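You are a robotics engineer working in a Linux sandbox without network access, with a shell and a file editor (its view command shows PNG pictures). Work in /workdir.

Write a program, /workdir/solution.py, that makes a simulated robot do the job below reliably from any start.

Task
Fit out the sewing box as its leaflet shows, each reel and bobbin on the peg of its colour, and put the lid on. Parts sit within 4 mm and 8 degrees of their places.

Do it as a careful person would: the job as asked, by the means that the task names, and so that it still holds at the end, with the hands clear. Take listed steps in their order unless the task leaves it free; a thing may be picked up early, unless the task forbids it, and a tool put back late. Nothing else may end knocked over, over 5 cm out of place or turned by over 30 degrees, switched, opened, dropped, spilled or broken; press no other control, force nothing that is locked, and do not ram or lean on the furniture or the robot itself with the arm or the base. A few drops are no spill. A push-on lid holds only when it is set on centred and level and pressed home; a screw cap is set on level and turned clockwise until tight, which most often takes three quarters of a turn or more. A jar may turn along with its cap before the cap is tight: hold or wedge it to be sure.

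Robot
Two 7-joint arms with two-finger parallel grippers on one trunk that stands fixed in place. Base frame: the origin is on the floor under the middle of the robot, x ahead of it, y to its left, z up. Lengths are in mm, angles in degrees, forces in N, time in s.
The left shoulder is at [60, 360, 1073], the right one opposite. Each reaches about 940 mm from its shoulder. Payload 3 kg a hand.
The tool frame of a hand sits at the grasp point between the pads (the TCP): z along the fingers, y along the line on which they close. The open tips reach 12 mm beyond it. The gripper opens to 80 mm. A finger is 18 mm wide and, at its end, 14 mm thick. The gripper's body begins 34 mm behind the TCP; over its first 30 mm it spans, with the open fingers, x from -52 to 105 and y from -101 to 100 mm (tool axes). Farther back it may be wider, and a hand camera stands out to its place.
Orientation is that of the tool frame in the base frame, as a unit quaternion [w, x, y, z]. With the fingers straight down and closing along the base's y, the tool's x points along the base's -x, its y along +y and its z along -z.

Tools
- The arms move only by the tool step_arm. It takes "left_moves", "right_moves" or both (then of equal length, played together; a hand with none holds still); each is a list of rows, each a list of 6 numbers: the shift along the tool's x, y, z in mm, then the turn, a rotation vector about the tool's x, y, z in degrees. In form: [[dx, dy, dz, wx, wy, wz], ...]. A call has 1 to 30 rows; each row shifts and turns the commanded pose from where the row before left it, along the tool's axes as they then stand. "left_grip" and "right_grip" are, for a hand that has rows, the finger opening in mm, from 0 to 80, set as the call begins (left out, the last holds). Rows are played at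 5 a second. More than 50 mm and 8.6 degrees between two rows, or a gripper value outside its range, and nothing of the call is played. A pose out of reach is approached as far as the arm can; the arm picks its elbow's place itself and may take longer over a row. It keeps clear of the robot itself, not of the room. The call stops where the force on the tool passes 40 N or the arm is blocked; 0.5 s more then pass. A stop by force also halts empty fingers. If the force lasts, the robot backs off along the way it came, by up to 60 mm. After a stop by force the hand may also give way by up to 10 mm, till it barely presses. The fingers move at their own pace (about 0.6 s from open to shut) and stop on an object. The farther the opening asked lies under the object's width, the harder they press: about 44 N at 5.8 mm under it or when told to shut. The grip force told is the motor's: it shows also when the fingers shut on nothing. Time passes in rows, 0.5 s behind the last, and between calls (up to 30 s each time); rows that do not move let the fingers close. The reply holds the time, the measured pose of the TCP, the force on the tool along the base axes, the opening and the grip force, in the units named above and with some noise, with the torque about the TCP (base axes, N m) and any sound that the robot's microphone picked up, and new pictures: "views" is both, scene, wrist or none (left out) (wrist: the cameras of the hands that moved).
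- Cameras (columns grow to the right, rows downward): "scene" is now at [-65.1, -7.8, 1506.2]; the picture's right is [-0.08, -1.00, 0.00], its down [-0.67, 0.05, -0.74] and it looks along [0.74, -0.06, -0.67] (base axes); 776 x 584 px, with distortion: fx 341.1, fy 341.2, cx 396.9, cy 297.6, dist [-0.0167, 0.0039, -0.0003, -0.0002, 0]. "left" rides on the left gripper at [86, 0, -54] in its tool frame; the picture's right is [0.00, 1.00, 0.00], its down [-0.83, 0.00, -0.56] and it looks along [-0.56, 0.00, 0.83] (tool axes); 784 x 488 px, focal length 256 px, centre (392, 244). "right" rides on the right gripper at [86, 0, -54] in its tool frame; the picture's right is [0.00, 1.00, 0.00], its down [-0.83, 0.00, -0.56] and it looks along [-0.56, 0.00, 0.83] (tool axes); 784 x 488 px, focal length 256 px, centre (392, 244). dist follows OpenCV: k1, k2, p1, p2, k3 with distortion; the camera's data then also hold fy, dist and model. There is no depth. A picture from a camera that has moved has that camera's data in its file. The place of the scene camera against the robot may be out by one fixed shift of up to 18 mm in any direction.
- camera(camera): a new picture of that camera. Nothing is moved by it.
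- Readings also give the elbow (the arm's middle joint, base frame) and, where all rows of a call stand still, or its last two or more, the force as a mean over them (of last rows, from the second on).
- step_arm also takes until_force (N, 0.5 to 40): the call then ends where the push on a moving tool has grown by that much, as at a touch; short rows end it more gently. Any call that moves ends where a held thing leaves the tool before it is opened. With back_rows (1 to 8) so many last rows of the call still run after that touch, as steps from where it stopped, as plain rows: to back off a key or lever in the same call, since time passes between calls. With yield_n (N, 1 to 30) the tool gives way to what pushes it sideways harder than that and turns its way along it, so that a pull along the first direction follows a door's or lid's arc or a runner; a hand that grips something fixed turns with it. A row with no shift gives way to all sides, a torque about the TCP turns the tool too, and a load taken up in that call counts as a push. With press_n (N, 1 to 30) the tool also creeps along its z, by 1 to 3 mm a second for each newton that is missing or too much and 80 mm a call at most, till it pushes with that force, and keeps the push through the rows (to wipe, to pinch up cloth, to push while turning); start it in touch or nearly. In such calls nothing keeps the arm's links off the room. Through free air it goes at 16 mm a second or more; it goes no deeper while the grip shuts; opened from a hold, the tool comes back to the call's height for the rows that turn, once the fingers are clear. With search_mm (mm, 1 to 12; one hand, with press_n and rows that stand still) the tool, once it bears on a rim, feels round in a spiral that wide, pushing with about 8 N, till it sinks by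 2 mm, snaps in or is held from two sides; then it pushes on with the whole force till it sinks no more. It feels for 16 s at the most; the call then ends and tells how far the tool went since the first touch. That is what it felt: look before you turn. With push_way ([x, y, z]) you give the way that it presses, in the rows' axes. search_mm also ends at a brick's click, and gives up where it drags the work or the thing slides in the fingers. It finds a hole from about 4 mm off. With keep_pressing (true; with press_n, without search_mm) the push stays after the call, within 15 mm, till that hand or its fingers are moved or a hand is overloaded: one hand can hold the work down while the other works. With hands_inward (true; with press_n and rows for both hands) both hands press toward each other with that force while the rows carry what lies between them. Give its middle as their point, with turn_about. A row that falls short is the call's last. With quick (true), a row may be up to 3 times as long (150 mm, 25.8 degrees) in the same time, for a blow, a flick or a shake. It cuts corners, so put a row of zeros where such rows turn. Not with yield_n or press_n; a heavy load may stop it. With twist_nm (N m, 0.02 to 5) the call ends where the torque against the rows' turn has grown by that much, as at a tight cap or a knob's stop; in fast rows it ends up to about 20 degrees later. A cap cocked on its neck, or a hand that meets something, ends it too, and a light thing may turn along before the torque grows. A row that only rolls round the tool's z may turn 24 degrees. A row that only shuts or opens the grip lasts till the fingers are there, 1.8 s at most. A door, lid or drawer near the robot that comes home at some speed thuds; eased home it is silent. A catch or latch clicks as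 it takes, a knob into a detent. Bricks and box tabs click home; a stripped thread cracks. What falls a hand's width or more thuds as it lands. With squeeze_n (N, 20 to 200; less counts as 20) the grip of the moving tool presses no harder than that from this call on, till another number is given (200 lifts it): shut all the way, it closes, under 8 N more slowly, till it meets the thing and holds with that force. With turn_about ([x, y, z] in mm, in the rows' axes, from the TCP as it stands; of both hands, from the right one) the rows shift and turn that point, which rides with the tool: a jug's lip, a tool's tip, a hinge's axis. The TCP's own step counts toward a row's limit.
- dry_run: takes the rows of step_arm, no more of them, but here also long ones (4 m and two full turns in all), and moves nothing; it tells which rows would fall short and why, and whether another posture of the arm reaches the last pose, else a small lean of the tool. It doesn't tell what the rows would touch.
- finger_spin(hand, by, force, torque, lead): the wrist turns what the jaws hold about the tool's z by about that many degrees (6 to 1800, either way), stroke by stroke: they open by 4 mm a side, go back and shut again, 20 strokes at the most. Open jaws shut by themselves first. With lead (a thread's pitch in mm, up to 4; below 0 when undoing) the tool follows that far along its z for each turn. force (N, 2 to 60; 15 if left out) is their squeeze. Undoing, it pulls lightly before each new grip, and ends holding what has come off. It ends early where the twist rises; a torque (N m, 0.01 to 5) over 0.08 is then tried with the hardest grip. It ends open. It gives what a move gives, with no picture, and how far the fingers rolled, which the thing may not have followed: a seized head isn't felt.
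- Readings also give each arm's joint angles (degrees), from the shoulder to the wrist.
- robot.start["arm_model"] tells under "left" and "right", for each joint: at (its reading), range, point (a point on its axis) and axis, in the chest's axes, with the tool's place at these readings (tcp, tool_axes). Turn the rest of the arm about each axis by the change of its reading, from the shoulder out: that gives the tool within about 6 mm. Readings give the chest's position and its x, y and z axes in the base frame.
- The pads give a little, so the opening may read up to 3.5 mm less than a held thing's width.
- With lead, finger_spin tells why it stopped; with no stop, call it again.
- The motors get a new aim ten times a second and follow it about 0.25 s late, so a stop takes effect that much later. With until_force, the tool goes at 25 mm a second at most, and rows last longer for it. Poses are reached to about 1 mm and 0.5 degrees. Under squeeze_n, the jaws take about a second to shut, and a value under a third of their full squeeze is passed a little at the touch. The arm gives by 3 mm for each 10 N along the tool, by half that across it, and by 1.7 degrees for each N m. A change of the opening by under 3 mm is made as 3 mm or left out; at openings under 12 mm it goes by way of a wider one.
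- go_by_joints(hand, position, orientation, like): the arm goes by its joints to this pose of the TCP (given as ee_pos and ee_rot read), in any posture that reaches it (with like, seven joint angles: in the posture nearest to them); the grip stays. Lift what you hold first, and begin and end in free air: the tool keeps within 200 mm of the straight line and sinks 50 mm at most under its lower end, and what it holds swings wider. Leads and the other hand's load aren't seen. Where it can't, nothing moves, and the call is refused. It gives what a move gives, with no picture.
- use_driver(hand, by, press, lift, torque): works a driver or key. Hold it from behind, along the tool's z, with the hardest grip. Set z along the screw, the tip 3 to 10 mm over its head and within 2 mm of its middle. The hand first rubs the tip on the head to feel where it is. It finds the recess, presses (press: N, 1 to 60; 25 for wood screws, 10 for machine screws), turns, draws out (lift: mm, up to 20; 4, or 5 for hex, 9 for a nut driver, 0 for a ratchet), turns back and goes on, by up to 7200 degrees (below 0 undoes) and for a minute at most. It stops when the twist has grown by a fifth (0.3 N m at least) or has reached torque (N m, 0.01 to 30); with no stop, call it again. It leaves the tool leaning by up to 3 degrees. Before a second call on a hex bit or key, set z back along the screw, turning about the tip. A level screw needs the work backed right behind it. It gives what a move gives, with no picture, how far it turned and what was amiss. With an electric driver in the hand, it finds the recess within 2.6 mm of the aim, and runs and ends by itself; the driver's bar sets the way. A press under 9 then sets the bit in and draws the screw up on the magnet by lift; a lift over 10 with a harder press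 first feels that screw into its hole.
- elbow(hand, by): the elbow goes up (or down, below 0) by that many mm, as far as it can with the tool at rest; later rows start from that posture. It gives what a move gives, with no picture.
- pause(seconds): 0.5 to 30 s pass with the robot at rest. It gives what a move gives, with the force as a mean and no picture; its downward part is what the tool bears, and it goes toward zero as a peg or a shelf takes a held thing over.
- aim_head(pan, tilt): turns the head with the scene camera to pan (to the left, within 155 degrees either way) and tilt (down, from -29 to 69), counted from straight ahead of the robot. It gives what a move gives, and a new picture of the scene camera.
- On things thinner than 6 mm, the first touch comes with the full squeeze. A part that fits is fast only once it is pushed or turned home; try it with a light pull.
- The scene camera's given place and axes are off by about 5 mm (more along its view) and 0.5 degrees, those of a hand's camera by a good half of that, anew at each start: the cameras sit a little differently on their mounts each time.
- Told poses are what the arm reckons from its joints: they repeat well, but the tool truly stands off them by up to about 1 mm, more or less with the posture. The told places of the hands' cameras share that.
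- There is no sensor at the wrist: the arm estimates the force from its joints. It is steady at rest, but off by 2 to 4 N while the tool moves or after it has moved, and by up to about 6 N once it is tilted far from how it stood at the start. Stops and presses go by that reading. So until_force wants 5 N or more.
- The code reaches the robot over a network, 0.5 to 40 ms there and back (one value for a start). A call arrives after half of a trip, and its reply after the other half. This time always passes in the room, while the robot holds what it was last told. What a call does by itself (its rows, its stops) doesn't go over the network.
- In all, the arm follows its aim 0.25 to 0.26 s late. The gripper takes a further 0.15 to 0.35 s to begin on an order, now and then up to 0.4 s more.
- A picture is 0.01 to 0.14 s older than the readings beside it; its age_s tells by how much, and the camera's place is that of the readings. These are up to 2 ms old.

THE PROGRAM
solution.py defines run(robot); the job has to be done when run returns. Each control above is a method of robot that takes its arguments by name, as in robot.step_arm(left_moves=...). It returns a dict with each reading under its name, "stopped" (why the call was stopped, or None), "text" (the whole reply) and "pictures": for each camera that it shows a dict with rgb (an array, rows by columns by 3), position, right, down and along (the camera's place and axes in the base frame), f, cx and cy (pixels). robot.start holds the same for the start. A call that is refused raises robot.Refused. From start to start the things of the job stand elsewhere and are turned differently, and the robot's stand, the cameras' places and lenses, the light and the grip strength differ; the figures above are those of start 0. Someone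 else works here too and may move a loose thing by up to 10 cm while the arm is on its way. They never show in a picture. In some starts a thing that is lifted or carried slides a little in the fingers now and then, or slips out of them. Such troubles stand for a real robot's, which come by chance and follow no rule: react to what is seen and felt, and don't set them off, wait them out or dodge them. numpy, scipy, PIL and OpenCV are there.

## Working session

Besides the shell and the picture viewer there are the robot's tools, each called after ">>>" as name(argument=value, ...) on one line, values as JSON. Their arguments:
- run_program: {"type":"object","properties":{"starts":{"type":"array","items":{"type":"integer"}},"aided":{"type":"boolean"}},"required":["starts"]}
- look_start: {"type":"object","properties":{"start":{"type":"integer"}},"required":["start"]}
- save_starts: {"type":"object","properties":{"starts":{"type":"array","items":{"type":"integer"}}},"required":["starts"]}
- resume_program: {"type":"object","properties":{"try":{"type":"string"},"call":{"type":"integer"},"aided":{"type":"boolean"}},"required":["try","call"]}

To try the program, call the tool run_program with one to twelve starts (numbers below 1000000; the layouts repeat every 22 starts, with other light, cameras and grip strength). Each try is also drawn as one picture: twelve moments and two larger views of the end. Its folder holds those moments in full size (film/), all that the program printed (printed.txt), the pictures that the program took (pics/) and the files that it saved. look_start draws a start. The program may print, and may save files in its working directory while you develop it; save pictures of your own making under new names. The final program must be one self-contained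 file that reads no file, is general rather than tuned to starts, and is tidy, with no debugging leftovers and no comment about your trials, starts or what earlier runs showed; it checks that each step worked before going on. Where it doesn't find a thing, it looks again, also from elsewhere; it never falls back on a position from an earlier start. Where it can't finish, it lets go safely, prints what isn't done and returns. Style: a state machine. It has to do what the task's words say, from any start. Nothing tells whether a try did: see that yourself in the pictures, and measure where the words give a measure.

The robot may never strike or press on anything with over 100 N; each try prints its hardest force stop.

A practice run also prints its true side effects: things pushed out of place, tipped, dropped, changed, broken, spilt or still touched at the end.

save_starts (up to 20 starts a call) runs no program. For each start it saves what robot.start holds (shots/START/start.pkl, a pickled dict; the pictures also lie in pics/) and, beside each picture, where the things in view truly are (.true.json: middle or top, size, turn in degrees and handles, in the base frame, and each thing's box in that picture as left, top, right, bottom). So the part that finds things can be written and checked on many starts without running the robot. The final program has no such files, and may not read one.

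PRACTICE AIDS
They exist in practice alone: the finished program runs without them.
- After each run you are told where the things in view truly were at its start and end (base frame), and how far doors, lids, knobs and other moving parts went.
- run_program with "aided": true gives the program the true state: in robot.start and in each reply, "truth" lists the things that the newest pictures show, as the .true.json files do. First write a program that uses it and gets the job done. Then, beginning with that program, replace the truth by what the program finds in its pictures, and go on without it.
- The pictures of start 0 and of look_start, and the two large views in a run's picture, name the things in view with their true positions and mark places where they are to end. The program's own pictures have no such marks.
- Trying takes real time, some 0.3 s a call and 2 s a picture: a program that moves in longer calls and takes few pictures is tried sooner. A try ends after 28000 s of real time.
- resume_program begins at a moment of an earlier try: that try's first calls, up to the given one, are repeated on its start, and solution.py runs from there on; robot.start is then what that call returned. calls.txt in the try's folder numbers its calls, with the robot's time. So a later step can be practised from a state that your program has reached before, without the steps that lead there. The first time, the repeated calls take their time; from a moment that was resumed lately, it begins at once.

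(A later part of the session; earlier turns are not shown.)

```bash
cd /workdir; cat src/p3_vision.py src/p4_finding.py; cat tmp/devtail.py tmp/build.sh tmp/plansim.py tmp/t2.py
```

```text
# ---------------------------------------------------------------- seeing

class View:
    """A picture with the pose of its camera, in colours against the white of the table."""

    def __init__(self, picture, camera, hand):
        self.camera, self.hand, self.memo = camera, hand, {}
        self.focal, self.middle = picture['f'], np.array([picture['cx'], picture['cy']]) - 0.5
        rgb = picture['rgb'].astype(np.float32)
        self.size = np.array(rgb.shape[1::-1])
        rays = self.rays(np.mgrid[:self.size[1]:6, :self.size[0]:6][::-1].reshape(2, -1).T)
        ground = rgb[::6, ::6].reshape(-1, 3)[rays[:, 2] < -0.3]
        white = np.ones(3)
        for tolerance in (0.4, 0.15, 0.08):
            level = ground / white
            plain = ground[np.ptp(level, axis=1) < tolerance * level.mean(1)]
            if len(plain) > 30:
                white = np.median(plain[plain.sum(1) >= np.median(plain.sum(1))], axis=0)
        self.image = rgb / np.maximum(white, 60).astype(np.float32)

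    def project(self, points):
        seen = apply(inverse(self.camera), points)
        depth = np.maximum(seen[..., 2:], 1e-3)
        return seen[..., :2] / depth * self.focal + self.middle

    def rays(self, pixels):
        rays = np.c_[(pixels - self.middle) / self.focal, np.ones(len(pixels))] @ self.camera[:3, :3].T
        return rays / norm(rays)[:, None]

    def shows(self, pixels, border=3):
        return ((pixels > border) & (pixels < self.size - 1 - border)).all(-1)

    def colours(self, pixels, image=None):
        """The picture's values at a two-dimensional array of pixels."""
        grid = np.clip(pixels, -1e4, 1e4).astype(np.float32)
        return cv2.remap(self.image if image is None else image, grid[..., 0], grid[..., 1], cv2.INTER_LINEAR,
                         borderMode=cv2.BORDER_REPLICATE)

    def cast(self, pixels, things):
        """The solids of the things, and at each pixel the index of the foremost one (-1: the table) and its range."""
        rays, solids = self.rays(pixels), []
        foremost, reach = np.full(len(rays), -1), np.full(len(rays), np.inf)
        for thing in things:
            eye, local = apply(inverse(thing.pose), self.camera[:3, 3]), rays @ thing.pose[:3, :3]
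            for solid in thing.solids:
                if solid.stuff != 'body' and (solid.stuff != 'glass' or thing is things[0]):
                    t = solid.hit(eye, local)
                    foremost[t < reach] = len(solids)
                    reach = np.minimum(t, reach)
                    solids.append(solid)
        return solids, foremost, reach


class Outline:
    """Points on the visible outline of a thing's solids in one view, with the colour step expected across each."""

    def __init__(self, view, thing, others, spacing=3.0):
        self.view = view
        eye = apply(inverse(thing.pose), view.camera[:3, 3])
        points, ways, owners = [], [], []
        for index, solid in enumerate(s for s in thing.solids if s.stuff != 'body'):
            a, b = solid.outline(eye)
            run = np.r_[0, np.cumsum(norm(b - a) * view.focal / np.maximum(norm((a + b) / 2 - eye), 50))]
            at = np.arange(spacing / 2, run[-1], spacing)
            edge = np.searchsorted(run, at) - 1
            points.append(a[edge] + (b - a)[edge] * ((at - run[edge]) / np.diff(run)[edge])[:, None])
            ways.append(np.c_[(b - a)[edge] / norm(b - a)[edge, None], solid.centre - points[-1]])
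            owners.append(np.full(len(at), index))
        points, ways, owners = apply(thing.pose, np.vstack(points)), np.vstack(ways), np.concatenate(owners)
        pixels = view.project(points)
        keep = view.shows(pixels)
        points, ways, owners, pixels = points[keep], ways[keep], owners[keep], pixels[keep]
        along = view.project(points + 0.1 * ways[:, :3] @ thing.pose[:3, :3].T) - pixels
        inward = view.project(points + 0.01 * ways[:, 3:] @ thing.pose[:3, :3].T) - pixels
        normals = along[:, ::-1] * (1, -1) / (norm(along)[:, None] + 1e-12)
        normals *= np.where((normals * inward).sum(1) > 0, -1, 1)[:, None]

        scene = [thing] + [other for other in (*others, view.hand) if other.name != thing.name]
        solids, foremost, reach = view.cast(np.vstack([pixels - 0.8 * normals, pixels + 0.8 * normals]), scene)
        stuff = np.array([solid.stuff for solid in solids] + ['table'])[foremost].reshape(2, -1)
        foremost, reach = foremost.reshape(2, -1), reach.reshape(2, -1)
        hidden = (foremost[1] > owners.max(initial=0)) & (reach[1] < norm(points - view.camera[:3, 3]) - 5)
        keep = (foremost[0] == owners) & (stuff[0] != stuff[1]) & ~hidden
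        self.points, self.pixels, self.normals = points[keep], pixels[keep], normals[keep]
        self.stuff = stuff[:, keep]
        self.gauges = np.array([gauge(*pair) for pair in self.stuff.T]).reshape(-1, 3)

    def __len__(self):
        return len(self.points)

    def steps(self, offsets):
        """The colour step found at these offsets along each normal, as a share of the expected one."""
        lines = self.pixels[:, None] + offsets[:, None] * self.normals[:, None]
        inner, outer = (self.view.colours(lines + s * self.normals[:, None]) for s in (-1, 1))
        light = (inner + outer).mean((1, 2)) / [np.mean(STUFF[a]) + np.mean(STUFF[b]) for a, b in self.stuff.T]
        jump = (inner - outer) / np.clip(light, 0.6, 1.3)[:, None, None]
        steps = np.einsum('nsc,nc->ns', jump, self.gauges)
        unsigned = (self.stuff[0] == 'finger') & (self.stuff[1] != 'pad')
        steps[unsigned] = norm(jump[unsigned]) / 0.4
        return steps

    def rates(self, motions):
        """How far each point moves along its normal, in pixels, for each of these small motions."""
        return np.array([((self.view.project(apply(T, self.points)) - self.pixels) * self.normals).sum(1)
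                         for T in motions]).T


@functools.cache
def gauge(inner, outer):
    """The weights of red, green and blue that best tell two stuffs apart, whatever their shading."""
    a, b = np.array(STUFF[inner]), np.array(STUFF[outer])
    weights = np.linalg.solve(0.004 * np.eye(3) + 0.04 * (np.outer(a, a) + np.outer(b, b)), a - b)
    return weights / (weights @ (a - b))


STEP = 0.5            # pixels between the samples across an edge
SMALL = 0.01          # the share of a freedom by which its effect is tried


def best_motion(outlines, motions, span):
    """The amounts of the given small motions (each of its own scale) that bring the outlines onto edges.

    Searches about span scales wide, narrowing a cloud of guesses on ever sharper edges, then fits to a
    fraction of a pixel. Gives the amounts and the share of the outline that lies on an edge.
    """
    rates = np.vstack([outline.rates(motions) for outline in outlines]) / SMALL
    reach = int(min(60, 3 + 1.5 * span * np.percentile(norm(rates), 80)) / STEP)
    offsets = np.arange(-reach, reach + 1) * STEP
    steps = np.vstack([outline.steps(offsets) for outline in outlines])
    rows = np.arange(len(steps))
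    strength = np.tanh(2 * np.maximum(steps, 0)) ** 2
    amounts, spread = np.zeros(rates.shape[1]), np.eye(rates.shape[1]) * span ** 2
    dice = np.random.default_rng(0)
    for _ in range(8):
        blur = 0.25 * np.median(np.sqrt(np.einsum('ni,ij,nj->n', rates, spread, rates)))
        if blur < 0.15:
            break
        soft = ndimage.gaussian_filter1d(strength, blur / STEP, axis=1, mode='constant')
        guesses = np.vstack([amounts, dice.multivariate_normal(amounts, spread, 400)])
        some = rows[::len(rows) // 700 + 1]
        index = np.clip(np.rint(guesses @ rates[some].T / STEP).astype(int) + reach, 0, 2 * reach)
        best = guesses[np.argsort(-soft[some, index].sum(1))[:30]]
        amounts, spread = best[:8].mean(0), 0.15 * spread + 0.85 * np.cov(best.T).reshape(spread.shape)
    for window in (2.0, 1.5, 1.0, 1.0):
        expected = rates @ amounts
        peak = np.clip((np.maximum(steps, 0) * np.exp(-0.5 * ((offsets - expected[:, None]) / (1.5 * window)) ** 2))
                       .argmax(1), 2, 2 * reach - 2)
        for _ in range(2):
            peak = np.clip(peak + np.array([steps[rows, peak + k] for k in (-1, 0, 1)]).argmax(0) - 1, 2, 2 * reach - 2)
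        low, mid, high = (steps[rows, peak + k] for k in (-2, 0, 2))
        found = offsets[peak] + np.clip(STEP * (high - low) / np.maximum(2 * mid - low - high, 1e-3), -0.5, 0.5)
        weight = strength[rows, peak] / (1 + ((found - expected) / (0.6 * window)) ** 2) ** 2
        normal = rates.T @ (rates * weight[:, None]) / 4
        amounts = np.linalg.solve(normal + np.eye(len(amounts)), rates.T @ (weight * found) / 4)
    miss = found - rates @ amounts
    return amounts, np.mean((np.abs(miss) < 1.3) & (mid > 0.2))


def fit(thing, views, others, freedoms, span=1.0, pivot=None):
    """Moves the thing within its freedoms (rows of shift and turn) till its outline matches the views.

    Gives the share of the outline that is seen, 0 if too little of it is in view.
    """
    freedoms, support = np.array(freedoms, float), 0.0
    for width in (span, 0.25 * span, 0.0):
        outlines = [o for o in (Outline(view, thing, others) for view in views) if len(o)]
        if sum(map(len, outlines)) < 12:
            return 0.0
        about = thing.place if pivot is None else pivot
        motions = [screw(SMALL * freedom, about) for freedom in freedoms]
        amounts, support = best_motion(outlines, motions, width)
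        thing.pose = screw(amounts @ freedoms, about) @ thing.pose
    return support


# ---------------------------------------------------------------- finding things

CELL, CORNER, CELLS = 2.5, np.array([440.0, -640.0]), (256, 500)


def hue_and_saturation(rgb):
    a, b = (2 * rgb[..., 0] - rgb[..., 1] - rgb[..., 2]) / 6 ** 0.5, (rgb[..., 1] - rgb[..., 2]) / 2 ** 0.5
    return np.degrees(np.arctan2(b, a)), np.hypot(a, b) / (rgb.mean(-1) + 0.02)


def likeness(view, stuff):
    """For each pixel, how well its colour suits the stuff."""
    if stuff not in view.memo:
        if 'hue' not in view.memo:
            view.memo['hue'] = hue_and_saturation(cv2.GaussianBlur(view.image, (0, 0), 0.7))
        hue, saturation = view.memo['hue']
        own_hue, own_saturation = map(float, hue_and_saturation(np.array(STUFF[stuff])))
        if own_saturation < 0.05:
            misfit = (saturation / 0.08) ** 4 + (np.maximum(0.5 - view.image[..., 1], 0) / 0.08) ** 2
        else:
            misfit = ((wrap(hue - own_hue) / (5 + 1.5 / own_saturation)) ** 2
                      + (np.log(saturation / own_saturation + 1e-3) / 0.4) ** 2)
        view.memo[stuff] = (255 * np.exp(-0.5 * misfit)).astype(np.uint8)
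    return view.memo[stuff]


def unhidden(view):
    """The pixels that the hand leaves free."""
    if 'free' not in view.memo:
        free = np.full(view.size[::-1], 255, np.uint8)
        for solid in view.hand.solids:
            if solid.stuff != 'body':
                corners = view.project(apply(view.hand.pose, solid.corners))
                cv2.fillConvexPoly(free, cv2.convexHull(corners.astype(np.int32)), 0)
        free[-20:] = 0
        view.memo['free'] = cv2.erode(free, np.ones((5, 5)))
    return view.memo['free']


def plan_view(views, stuff, height):
    """A map of the level plane at this height: how much the views agree that the stuff is there."""
    total, weights = np.zeros(CELLS, np.float32), np.zeros(CELLS, np.float32)
    column, row = np.meshgrid(np.arange(CELLS[1], dtype=np.float32), np.arange(CELLS[0], dtype=np.float32))
    for view in views:
        seen = inverse(view.camera)[:3] @ [[0, CELL, CORNER[0]], [CELL, 0, CORNER[1]], [0, 0, height], [0, 0, 1]]
        lens = np.array([[view.focal, 0, view.middle[0]], [0, view.focal, view.middle[1]], [0, 0, 1]])
        like, free = (cv2.warpPerspective(image, lens @ seen, CELLS[::-1], flags=cv2.WARP_INVERSE_MAP + 1)
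                      for image in (likeness(view, stuff), unhidden(view)))
        x, y, depth = (float(a) * column + float(b) * row + float(c) for a, b, c in seen)
        weight = (free == 255) * (depth > 20) / (x * x + y * y + depth * depth + 200.0 ** 2)
        total += weight * like
        weights += weight
    return total / np.maximum(weights, 1e-12) / 255


def cells_of(points):
    return (np.asarray(points)[..., :2] - CORNER) / CELL


def stencils(thing, rest):
    """Level cuts through the larger solids of a thing at rest: their stuff, their height, and their shape
    less its surround."""
    size = int(max(norm(apply(rest, solid.corners)[:, :2]).max() for solid in thing.solids) / CELL) + 8
    grid = np.mgrid[-size:size + 1, -size:size + 1].transpose(1, 2, 0) * CELL + 0.01
    layers = {}
    for solid in thing.solids:
        heights = apply(rest, solid.corners)[:, 2]
        for share in (0.2, 0.8) if np.ptp(heights) > 9 else (0.8,):
            level = heights.min() + share * np.ptp(heights)
            cut = solid.distance(apply(inverse(rest), np.dstack([grid, np.full(grid.shape[:2], level)]))) < 0
            if solid.stuff in thing.marks and cut.sum() * CELL ** 2 > 100:
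                key = (solid.stuff, round(level / 3) * 3)
                layers[key] = layers.get(key, False) | cut
    for (stuff, level), mask in layers.items():
        mask = mask.astype(np.uint8)
        ring = cv2.dilate(mask, np.ones((9, 9))) - cv2.dilate(mask, np.ones((3, 3)))
        yield stuff, level, (mask / mask.sum() - ring / ring.sum()).astype(np.float32)


def guesses(thing, views, rest, yaws, count):
    """The poses, the likeliest first, where the colours suit the thing as it rests on a level surface."""
    best, best_yaw = np.full(CELLS, -1.0, np.float32), np.zeros(CELLS)
    layers = [(plan_view(views, stuff, level), stencil) for stuff, level, stencil in stencils(thing, rest)]
    for yaw in yaws:
        score = 0
        for plan, stencil in layers:
            middle = (len(stencil) - 1) / 2
            stencil = cv2.warpAffine(stencil, cv2.getRotationMatrix2D((middle, middle), float(yaw), 1), stencil.shape)
            score += cv2.filter2D(plan, -1, stencil, borderType=cv2.BORDER_CONSTANT) / len(layers)
        best_yaw[score > best] = yaw
        best = np.maximum(best, score)
    peaks = np.argwhere((best == cv2.dilate(best, np.ones((9, 9)))) & (best > 0.08))
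    peaks = peaks[np.argsort(-best[tuple(peaks.T)])[:count]]
    return [pose(*(CORNER + CELL * peak), 0, best_yaw[tuple(peak)]) @ rest for peak in peaks]


def gap(points, things):
    """The least distance from the points to the things' solids; below 0 inside them."""
    least = np.inf
    for thing in things:
        local = apply(inverse(thing.pose), points)
        for solid in thing.solids:
            near = local[norm(local - solid.centre) < solid.radius + min(max(least, 0), 40)]
            if len(near):
                least = min(least, solid.distance(near).min())
    return least


def overlaps(thing, others):
    core = np.array([solid.centre + 0.5 * (corner - solid.centre) for solid in thing.solids for corner in solid.corners])
    return gap(apply(thing.pose, core), [other for other in others if other is not thing]) < 0.5


def nearest_views(views, point, count=4):
    def free(view):
        pixel = view.project(point)
        return view.shows(pixel, 8) and unhidden(view)[int(pixel[1]), int(pixel[0])]
    return sorted(filter(free, views), key=lambda view: norm(view.camera[:3, 3] - point))[:count]


def search(thing, views, others, rest):
    """Looks for the thing, lying as the rest tells, in all of the views. Gives the share of its outline that is
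    seen at the best place, and the pose there."""
    best, tried = (0.0, None), 0
    on_end = thing.round and abs(rest[2, 2]) > 0.99
    yaws = [0] if on_end else np.arange(0, 360 if thing.sided else 180, min(600 / thing.size.max(), 15))
    for guess in guesses(thing, views, rest, yaws, 30):
        trial = thing.at(guess)
        if overlaps(trial, others):
            continue
        near, middle = nearest_views(views, trial.place), trial.place
        for flip in (0,) if on_end or thing.sided else (0, 180):
            trial.pose = screw([0, 0, 0, 0, 0, flip], middle) @ guess
            support = fit(trial, near, others, trial.freedoms(5))
            if support > best[0] and not overlaps(trial, others):
                best = (support, trial.pose)
        tried += 1
        if tried >= (3 if best[0] > 0.6 else 10):
            break
    return best


def tab_heading(tape, views):
    """The turn about the tape measure's axis from where its tab is thought to be to where it is seen."""
    turns = np.arange(-180, 180, 2)
    outward = -np.c_[np.cos(np.radians(turns)), np.sin(np.radians(turns)), np.zeros(len(turns))]
    points = apply(tape.pose, 26.5 * outward[:, None] + [(0, 0, z) for z in (8, 10, 12)])
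    total, weights = np.zeros(len(turns)), np.full(len(turns), 0.05)
    for view in views:
        pixels, toward = view.project(points), view.camera[:3, 3] - points[:, 1]
        facing = (toward * (outward @ tape.pose[:3, :3].T)).sum(1) / norm(toward)
        weight = np.maximum(facing - 0.3, 0) * (view.colours(pixels, unhidden(view)).min(1) == 255) * view.shows(pixels[:, 1])
        total += weight * np.clip(1 - hue_and_saturation(view.colours(pixels))[1] / 0.4, 0, 1).mean(1)
        weights += weight
    grey = ndimage.gaussian_filter1d(total / weights, 3, mode='wrap')
    return turns[grey.argmax()] if grey.max() > 0.25 else 0


# ================= development only
import pickle as _pk, time as _time, traceback as _tb, os as _os
np.set_printoptions(precision=2, suppress=True, linewidth=220)
_LOG = [None]
def log(*a):
    if _LOG[0]: print(*a, file=_LOG[0], flush=True)
def _six(T): return np.r_[T[:3, 3], rotation_of(T)]
_fit = fit
_QUIET = [0]
def fit(thing, views, others, freedoms, span=1.0, pivot=None):
    b = thing.pose.copy(); s = _fit(thing, views, others, freedoms, span, pivot)
    if not _QUIET[0]:
        log('    fit', thing.name, [getattr(v, 'k', None) for v in views], 'sup %.2f' % s, 'at', thing.pose[:3, 3], 'd', thing.pose[:3, 3] - b[:3, 3], rotation_of(thing.pose @ inverse(b)))
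    return s
_search = search
def search(thing, views, others, rests):
    _QUIET[0] += 1
    try: r = _search(thing, views, others, rests)
    finally: _QUIET[0] -= 1
    log('    search', thing.name, None if r[1] is None else (r[1][:3, 3].round(1), round(yaw_of(r[1])), round(lean_of(r[1]))), '%.2f' % r[0])
    return r
_look = Arm.look
_VIEWS = {}
def _look2(self):
    v = _look(self); v.k = self.robot.n
    if getattr(self.robot, 'replay', False): _VIEWS[v.k] = v
    return v
Arm.look = _look2
class _Rec:
    def __init__(s, robot):
        s.r = robot; s.start = robot.start; s.Refused = robot.Refused; s.n = 0; s.f = open('calls.pkl', 'wb'); s.dump('start', {}, robot.start)
    def dump(s, name, kw, r):
        d = dict(r); d['pictures'] = {k: {**p, 'rgb': cv2.imencode('.png', p['rgb'])[1]} for k, p in r.get('pictures', {}).items()}
        _pk.dump((name, kw, d), s.f); s.f.flush()
    def __getattr__(s, name):
        def call(**kw):
            r = getattr(s.r, name)(**kw); s.n += 1; s.dump(name, kw, r); _logcall(s.n, name, kw, r); return r
        return call
def _logcall(n, name, kw, r):
    h = 'left' if 'left_moves' in kw else 'right'
    if 'right_ee_pos' not in r: log('  #%d' % n, name, r['text'][:200]); return
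    o = {k: v for k, v in kw.items() if 'moves' not in k}
    extra = ' OUT_OF_REACH' if 'out of reach' in r['text'] else ''
    if 'search_mm' in kw or r.get('sound') or 'heard' in r['text']: extra += ' TEXT ' + r['text'][:260].replace('\n', '|')
    log('  #%d' % n, h[0], len(kw.get(h + '_moves', [])), o or '', 't%.0f' % r['t'], r[h + '_ee_pos'], 'F', r[h + '_contact_force'], 'o', r[h + '_opening'], ('STOP ' + r['stopped'][:60]) if r['stopped'] else '', extra)
def _drive(job, hook=None):
    state = job.survey
    while state:
        log('STATE', state.__name__, job.part.name if job.part else '')
        if state.__name__ == 'approach':
            p = job.plan; log('    plan', p.arm.side, 'cost %.1f' % p.cost, 'fall %.1f' % p.fall, 'pick', np.array(angles_of(p.start @ p.hold)), '%.0f' % p.arm.stretch(p.start @ p.hold), 'place', np.array(angles_of(p.goal @ p.hold)), '%.0f' % p.arm.stretch(p.goal @ p.hold), 'hold', p.hold[:3, 3], 'open', p.opening, 'to', job.receiver.name if job.receiver else p.goal[:3, 3])
        if hook: hook(job, state.__name__)
        state = job.advance(state)
    log('END', len(job.fitted), {k: v for k, v in job.tries.items() if v > 1})
def run(robot):
    _LOG[0] = open('log.txt', 'w')
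    try: _drive(Job(_Rec(robot)))
    except Exception: log(_tb.format_exc()); print('CRASH', _tb.format_exc()[-300:])
#!/bin/bash
cd /workdir; cat src/p[0-9]_*.py > tmp/sol.py; cat tmp/sol.py tmp/devtail.py > tmp/soldev.py
[ "$1" = dev ] && cp tmp/soldev.py solution.py
[ "$1" = final ] && cp tmp/sol.py solution.py
python -m py_compile tmp/soldev.py
from dev import *
class R:
    start=pickle.load(open('/workdir/shots/0/start.pkl','rb'))
def setup(s):
    job=Job(R());P=pickle.load(open(f'/workdir/tmp/det{s}.pkl','rb'))
    job.things={n:job.models[n].at(p) for n,p in P.items()};job.things['holder'].solids=holder_solids(False)
    job.table=P['box'][2,3];job.box_start=job.things['box'].place;job.map_ground();return job
def sim(job,until=None,out=None):
    out=[] if out is None else out
    for _ in range(40):
        if next((n for n in job.steps if n not in job.fitted),None)==until: break
        st=job.choose()
        if st.__name__=='draw_box':
            d=job.room_to_draw()[0];out.append(f'PULL{d}')
            for t in job.assembly(): t.pose=pose(-d)@t.pose
            continue
        if st.__name__=='make_way': st=st();out.append('RELAY')
        if st.__name__!='approach': out.append('FAIL');break
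        p=job.plan;nm=''.join(w[0] for w in job.part.name.split())
        out.append(f"{nm}:{p.arm.side[0]}{p.cost:.0f}/{angles_of(p.start@p.hold)[1]:.0f}/{angles_of(p.goal@p.hold)[1]:.0f}"+(f"^{p.fall:.0f}" if p.fall>0 else '')+(f"@{p.hold[1,3]:.0f}" if abs(p.hold[1,3])>9 else '')+('!' if p.opening<job.step.width+8 else ''))
        job.part.pose=p.goal
        if job.receiver: job.accept()
    return out
if __name__=='__main__':
    for s in map(int,sys.argv[1:]):
        t0=time.time();o=sim(setup(s))
        print(s,round(time.time()-t0),' '.join(x for x in o if ':' not in x or int(x.split(':')[1][1:].split('/')[0])>4 or '@' in x or '!' in x or x[:2]=='l:'),flush=True)
from plansim import *
import io,contextlib
rng=np.random.default_rng(int(sys.argv[1]))
for s in map(int,sys.argv[2:]):
    job=setup(s)
    for n in('yellow reel','green bobbin','needle case','thimble'):
        sim(job,n);part=job.things[n];orig=part.pose.copy();F=list(job.fitted);P={k:t.pose.copy() for k,t in job.things.items()}
        for k in range(2):
            while True:
                part.pose=pose(*(orig[:2,3]+rng.normal(0,40,2)),0,rng.uniform(0,360))@part.rest(90,job.table)
                if gap(apply(part.pose,part.skin),job.others(part))>0: break
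            job.map_ground();t0=time.time();at=part.place;yaw=np.degrees(np.arctan2(*part.pose[1::-1,2]))
            with contextlib.redirect_stdout(io.StringIO()): o=sim(job,list(job.steps)[len(F)+1])
            print(s,n,at[:2].round(),round(yaw),round(time.time()-t0),' '.join(o)[:150],flush=True)
            job.fitted=list(F);job.tries.clear()
            for q,t in job.things.items(): t.pose=P[q].copy()
```

View /workdir/start0/pics/000_scene.png

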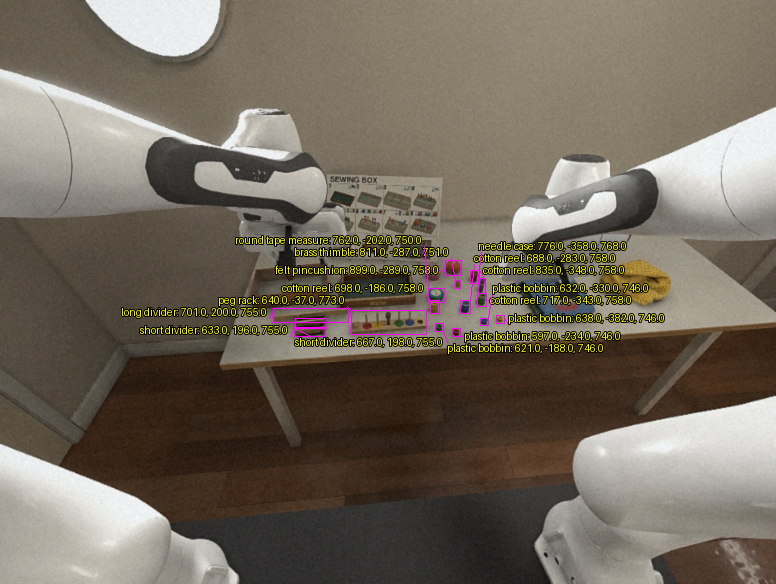

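```bash
cd /workdir; tmp/build.sh dev; ls; ls runs 2>/dev/null | tail -20; df -h . | tail -1; cat tmp/lg.sh tmp/rp.py tmp/raw.py
```

```text
pics
runs
shots
solution.py
src
start0
tmp
010_start25
010_start26
010_start27
010_start28
010_start29
010_start30
010_start31
010_start32
010_start33
010_start34
010_start35
011_start8
012_start24
012_start26
012_start27
012_start28
012_start31
012_start37
013_start0
014_start0
/dev/vda        252G  3.2G   78G   4% /
#!/bin/bash
# lg.sh dir from-pattern nlines [skip]
n=$(grep -n -- "$2" $1/log.txt | sed -n "${4:-1}p" | cut -d: -f1)
sed -n "$n,$((n+$3))p" $1/log.txt | grep -v "'views'" | sed "s/'until_force': /uf/; s/stopped in row/row/; s/ ([a-z]* hand): the force on the tool changed//; s/  */ /g; s/\[ /[/g; s/ \]/]/g" | cut -c1-150
import sys,pickle,glob,time
sys.path.insert(0,'/workdir/tmp')
import soldev
from soldev import *
from dev import draw,sheet
def calls(d,rgb=True):
    f=open(d+'/calls.pkl','rb');C=[]
    while True:
        try: c=pickle.load(f)
        except EOFError: break
        C.append(c)
    return C
def unpack(r):
    r=dict(r);r['pictures']={k:{**p,'rgb':cv2.imdecode(p['rgb'],1)} for k,p in r['pictures'].items()};return r
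class Done(Exception): pass
class Fake:
    replay=True
    class Refused(Exception): pass
    def __init__(s,d,stop=10**9):
        s.C=calls(d);s.start=unpack(s.C[0][2]);s.n=0;s.stop=stop
    def __getattr__(s,name):
        def call(**kw):
            if s.n+1>=len(s.C) or s.n>=s.stop: raise Done
            s.n+=1;n,k,r=s.C[s.n]
            if n!=name or set(k)!=set(kw): print('DIVERGED at',s.n);raise Done
            soldev._logcall(s.n,name,kw,r)
            return unpack(r)
        return call
def rundir(k,s): return f'/workdir/runs/{k:03d}_start{s}'
def replay(d,stop=10**9,hook=None,verbose=False):
    soldev._LOG[0]=sys.stdout if verbose else None
    job=Job(Fake(d,stop))
    try: soldev._drive(job,hook)
    except Done: pass
    return job
V=soldev._VIEWS
# raw.py run start calls...   (pictures turned so that the fingers hang from the top)
from rp import *
C=calls(rundir(int(sys.argv[1]),int(sys.argv[2])));ims=[]
for a in sys.argv[3:]:
    k=int(a)
    while not C[k][2]['pictures']: k+=1
    im=np.ascontiguousarray(list(unpack(C[k][2])['pictures'].values())[0]['rgb'][::-1,::-1,::-1]);im=cv2.resize(im,(588,366),interpolation=cv2.INTER_AREA)
    cv2.putText(im,str(k),(4,26),0,.7,(0,0,255),2);ims.append(im)
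sheet(ims,3)
```

>>> run_program(starts=[24,26,27,28])

```text
start 24: the program ran to its end; ended at 892 s after 475 calls; force stops 0; side effects: none; picture: runs/015_start24/film.png
truly, at the start (base frame, mm): long divider middle [711.0, 285.0, 755.0], turned -94.0 degrees; short divider middle [643.0, 290.0, 755.0], turned -94.0 degrees; short divider middle [677.0, 287.0, 755.0], turned -94.0 degrees; peg rack middle [637.0, 86.0, 773.0], turned -80.0 degrees; cotton reel middle [838.0, -277.0, 758.0], turned 85.0 degrees; plastic bobbin middle [667.0, -231.0, 746.0], turned 86.0 degrees; cotton reel middle [667.0, -165.0, 758.0], turned 89.0 degrees; plastic bobbin middle [657.0, -336.0, 746.0], turned 68.0 degrees; cotton reel middle [729.0, -395.0, 758.0], turned 61.0 degrees; plastic bobbin middle [689.0, -111.0, 746.0], turned 100.0 degrees; cotton reel middle [721.0, -243.0, 758.0], turned 110.0 degrees; plastic bobbin middle [597.0, -219.0, 746.0], turned 107.0 degrees; brass thimble middle [672.0, -295.0, 751.0], turned 109.0 degrees; needle case middle [787.0, -357.0, 768.0], turned 123.0 degrees; felt pincushion middle [846.0, -340.0, 758.0], turned -95.0 degrees; round tape measure middle [791.0, -179.0, 750.0], turned -85.0 degrees
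truly, at the end (base frame, mm): long divider middle [775.0, -10.0, 759.0], turned 90.0 degrees; short divider middle [743.0, -48.0, 759.0], turned 0.0 degrees; short divider middle [743.0, 29.0, 759.0], turned 0.0 degrees; peg rack middle [806.0, -9.0, 781.0], turned -90.0 degrees; cotton reel middle [806.0, 55.0, 780.0], turned 55.0 degrees; plastic bobbin middle [807.0, 54.0, 804.0], turned 155.0 degrees; cotton reel middle [806.0, 22.0, 780.0], turned 110.0 degrees; plastic bobbin middle [806.0, 23.0, 804.0], turned -153.0 degrees; cotton reel middle [805.0, -41.0, 780.0], turned 81.0 degrees; plastic bobbin middle [806.0, -41.0, 804.0], turned 160.0 degrees; cotton reel middle [806.0, -73.0, 780.0], turned 120.0 degrees; plastic bobbin middle [806.0, -73.0, 804.0], turned 117.0 degrees; brass thimble middle [807.0, 87.0, 787.0], turned 58.0 degrees; needle case middle [805.0, -105.0, 780.0], turned 143.0 degrees; felt pincushion middle [736.0, 69.0, 766.0], turned -45.0 degrees; round tape measure middle [737.0, -10.0, 758.0], turned -88.0 degrees

start 26: the program ran to its end; ended at 860 s after 444 calls; force stops 0; side effects: none; picture: runs/015_start26/film.png
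truly, at the start (base frame, mm): long divider middle [696.0, 258.0, 755.0], turned -83.0 degrees; short divider middle [629.0, 249.0, 755.0], turned -83.0 degrees; short divider middle [663.0, 254.0, 755.0], turned -83.0 degrees; peg rack middle [610.0, -34.0, 773.0], turned -100.0 degrees; cotton reel middle [721.0, -304.0, 758.0], turned 58.0 degrees; plastic bobbin middle [590.0, -190.0, 746.0], turned 67.0 degrees; cotton reel middle [682.0, -78.0, 758.0], turned 110.0 degrees; plastic bobbin middle [695.0, -362.0, 746.0], turned 88.0 degrees; cotton reel middle [752.0, -387.0, 758.0], turned 108.0 degrees; plastic bobbin middle [748.0, -231.0, 746.0], turned 79.0 degrees; cotton reel middle [701.0, -248.0, 758.0], turned 67.0 degrees; plastic bobbin middle [643.0, -299.0, 746.0], turned 73.0 degrees; brass thimble middle [683.0, -177.0, 751.0], turned 118.0 degrees; needle case middle [805.0, -329.0, 768.0], turned 112.0 degrees; felt pincushion middle [921.0, -298.0, 758.0], turned -87.0 degrees; round tape measure middle [823.0, -205.0, 750.0], turned -110.0 degrees
truly, at the end (base frame, mm): long divider middle [778.0, -10.0, 759.0], turned -90.0 degrees; short divider middle [745.0, -48.0, 759.0], turned 0.0 degrees; short divider middle [745.0, 29.0, 759.0], turned 0.0 degrees; peg rack middle [810.0, -10.0, 781.0], turned -90.0 degrees; cotton reel middle [810.0, 54.0, 780.0], turned 56.0 degrees; plastic bobbin middle [810.0, 54.0, 804.0], turned 106.0 degrees; cotton reel middle [810.0, 22.0, 780.0], turned 39.0 degrees; plastic bobbin middle [810.0, 22.0, 804.0], turned -163.0 degrees; cotton reel middle [810.0, -42.0, 780.0], turned 128.0 degrees; plastic bobbin middle [809.0, -41.0, 804.0], turned 87.0 degrees; cotton reel middle [809.0, -73.0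, 780.0], turned 86.0 degrees; plastic bobbin middle [809.0, -74.0, 804.0], turned 92.0 degrees; brass thimble middle [811.0, 86.0, 787.0], turned 108.0 degrees; needle case middle [809.0, -106.0, 780.0], turned 131.0 degrees; felt pincushion middle [739.0, 68.0, 766.0], turned -108.0 degrees; round tape measure middle [739.0, -10.0, 758.0], turned -90.0 degrees

start 27: the program ran to its end; ended at 800 s after 420 calls; force stops 0; side effects: none; picture: runs/015_start27/film.png
truly, at the start (base frame, mm): long divider middle [679.0, 250.0, 755.0], turned -82.0 degrees; short divider middle [611.0, 241.0, 755.0], turned -82.0 degrees; short divider middle [645.0, 245.0, 755.0], turned -82.0 degrees; peg rack middle [620.0, 6.0, 773.0], turned -88.0 degrees; cotton reel middle [745.0, -343.0, 758.0], turned 91.0 degrees; plastic bobbin middle [614.0, -247.0, 746.0], turned 88.0 degrees; cotton reel middle [674.0, -116.0, 758.0], turned 91.0 degrees; plastic bobbin middle [617.0, -356.0, 746.0], turned 104.0 degrees; cotton reel middle [716.0, -298.0, 758.0], turned 101.0 degrees; plastic bobbin middle [629.0, -192.0, 746.0], turned 99.0 degrees; cotton reel middle [699.0, -205.0, 758.0], turned 69.0 degrees; plastic bobbin middle [663.0, -267.0, 746.0], turned 104.0 degrees; brass thimble middle [772.0, -301.0, 751.0], turned 95.0 degrees; needle case middle [826.0, -355.0, 768.0], turned 65.0 degrees; felt pincushion middle [848.0, -291.0, 758.0], turned -101.0 degrees; round tape measure middle [781.0, -208.0, 750.0], turned -81.0 degrees
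truly, at the end (base frame, mm): long divider middle [775.0, -7.0, 759.0], turned -88.0 degrees; short divider middle [744.0, -47.0, 759.0], turned 2.0 degrees; short divider middle [742.0, 30.0, 759.0], turned 2.0 degrees; peg rack middle [807.0, -6.0, 781.0], turned -88.0 degrees; cotton reel middle [806.0, 57.0, 780.0], turned 163.0 degrees; plastic bobbin middle [805.0, 57.0, 804.0], turned 70.0 degrees; cotton reel middle [807.0, 26.0, 780.0], turned 23.0 degrees; plastic bobbin middle [806.0, 26.0, 804.0], turned 5.0 degrees; cotton reel middle [809.0, -38.0, 780.0], turned 113.0 degrees; plastic bobbin middle [809.0, -38.0, 804.0], turned 100.0 degrees; cotton reel middle [810.0, -70.0, 780.0], turned 80.0 degrees; plastic bobbin middle [810.0, -70.0, 804.0], turned 127.0 degrees; brass thimble middle [804.0, 89.0, 787.0], turned 127.0 degrees; needle case middle [811.0, -102.0, 780.0], turned 87.0 degrees; felt pincushion middle [736.0, 68.0, 766.0], turned -50.0 degrees; round tape measure middle [781.0, -208.0, 750.0], turned -81.0 degrees
Stopped, no grip takes the pincushion to its place. Not done: pincushion, tape measure, button tin, lid.

start 28: the program ran to its end; ended at 2103 s after 894 calls; force stops 0; side effects: none; picture: runs/015_start28/film.png
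truly, at the start (base frame, mm): long divider middle [697.0, 272.0, 755.0], turned -81.0 degrees; short divider middle [630.0, 261.0, 755.0], turned -81.0 degrees; short divider middle [663.0, 267.0, 755.0], turned -81.0 degrees; peg rack middle [678.0, -27.0, 773.0], turned -80.0 degrees; cotton reel middle [698.0, -293.0, 758.0], turned 81.0 degrees; plastic bobbin middle [593.0, -261.0, 746.0], turned 115.0 degrees; cotton reel middle [576.0, -82.0, 758.0], turned 87.0 degrees; plastic bobbin middle [727.0, -402.0, 746.0], turned 85.0 degrees; cotton reel middle [702.0, -348.0, 758.0], turned 102.0 degrees; plastic bobbin middle [653.0, -202.0, 746.0], turned 120.0 degrees; cotton reel middle [608.0, -136.0, 758.0], turned 102.0 degrees; plastic bobbin middle [768.0, -371.0, 746.0], turned 68.0 degrees; brass thimble middle [712.0, -218.0, 751.0], turned 65.0 degrees; needle case middle [784.0, -327.0, 768.0], turned 54.0 degrees; felt pincushion middle [904.0, -327.0, 758.0], turned -102.0 degrees; round tape measure middle [773.0, -187.0, 750.0], turned -110.0 degrees
truly, at the end (base frame, mm): long divider middle [788.0, -52.0, 759.0], turned -100.0 degrees; short divider middle [749.0, -84.0, 759.0], turned -10.0 degrees; short divider middle [763.0, -8.0, 759.0], turned -10.0 degrees; peg rack middle [818.0, -58.0, 781.0], turned -100.0 degrees; cotton reel middle [829.0, 5.0, 780.0], turned 79.0 degrees; plastic bobbin middle [830.0, 5.0, 804.0], turned 97.0 degrees; cotton reel middle [823.0, -27.0, 780.0], turned 96.0 degrees; plastic bobbin middle [824.0, -26.0, 804.0], turned -115.0 degrees; cotton reel middle [812.0, -89.0, 780.0], turned 109.0 degrees; plastic bobbin middle [812.0, -89.0, 804.0], turned 105.0 degrees; cotton reel middle [807.0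, -121.0, 780.0], turned 101.0 degrees; plastic bobbin middle [807.0, -121.0, 804.0], turned 86.0 degrees; brass thimble middle [834.0, 36.0, 787.0], turned -12.0 degrees; needle case middle [752.0, -74.0, 756.0], turned 80.0 degrees; felt pincushion middle [760.0, 36.0, 766.0], turned -132.0 degrees; round tape measure middle [745.0, -38.0, 758.0], turned -100.0 degrees
Stopped, the lid would not go in. Not done: lid.
```

```bash
cd /workdir; for s in 24 26 27 28; do echo == $s; grep -c STATE runs/015_start$s/log.txt; grep "STATE" runs/015_start$s/log.txt | awk '{printf "%s ", $2; if($2=="choose") printf "[%s %s %s]\n",$3,$4,$5}' | grep -v "^approach grasp carry align insert release check accept choose" | head -30; tail -1 runs/015_start$s/log.txt; done
```

```text
== 24
171
survey choose [  ]
draw_box choose [  ]
approach grasp carry align insert align insert release check accept choose [second short divider]
draw_box choose [green bobbin ]
finish 
END 18 {'draw': 2}
== 26
169
survey choose [  ]
draw_box choose [  ]
draw_box choose [yellow reel ]
finish 
END 18 {'draw': 2}
== 27
152
survey choose [  ]
draw_box choose [  ]
make_way approach grasp carry align insert release check choose [thimble  ]
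approach grasp carry align insert align insert release check search_again choose [pincushion  ]
make_way finish 
END 14 {'align': 2, 'thimble': 2, 'pincushion': 2}
== 28
245
survey choose [  ]
draw_box choose [  ]
draw_box choose [rack  ]
approach grasp carry align insert align insert put_back carry align insert release check search_again choose [lid  ]
approach grasp carry align insert align insert put_back carry align insert release check choose [lid  ]
approach grasp carry align insert align insert put_back carry align insert release check choose [lid  ]
approach grasp carry align insert align insert put_back carry align insert release check search_again choose [lid  ]
approach grasp carry back_off search_again choose [lid  ]
approach search_again choose [lid  ]
make_way approach back_off search_again choose [lid  ]
approach search_again choose [lid  ]
make_way approach back_off search_again choose [lid  ]
make_way approach back_off search_again choose [lid  ]
finish 
END 17 {'draw': 2, 'lid': 11}
```

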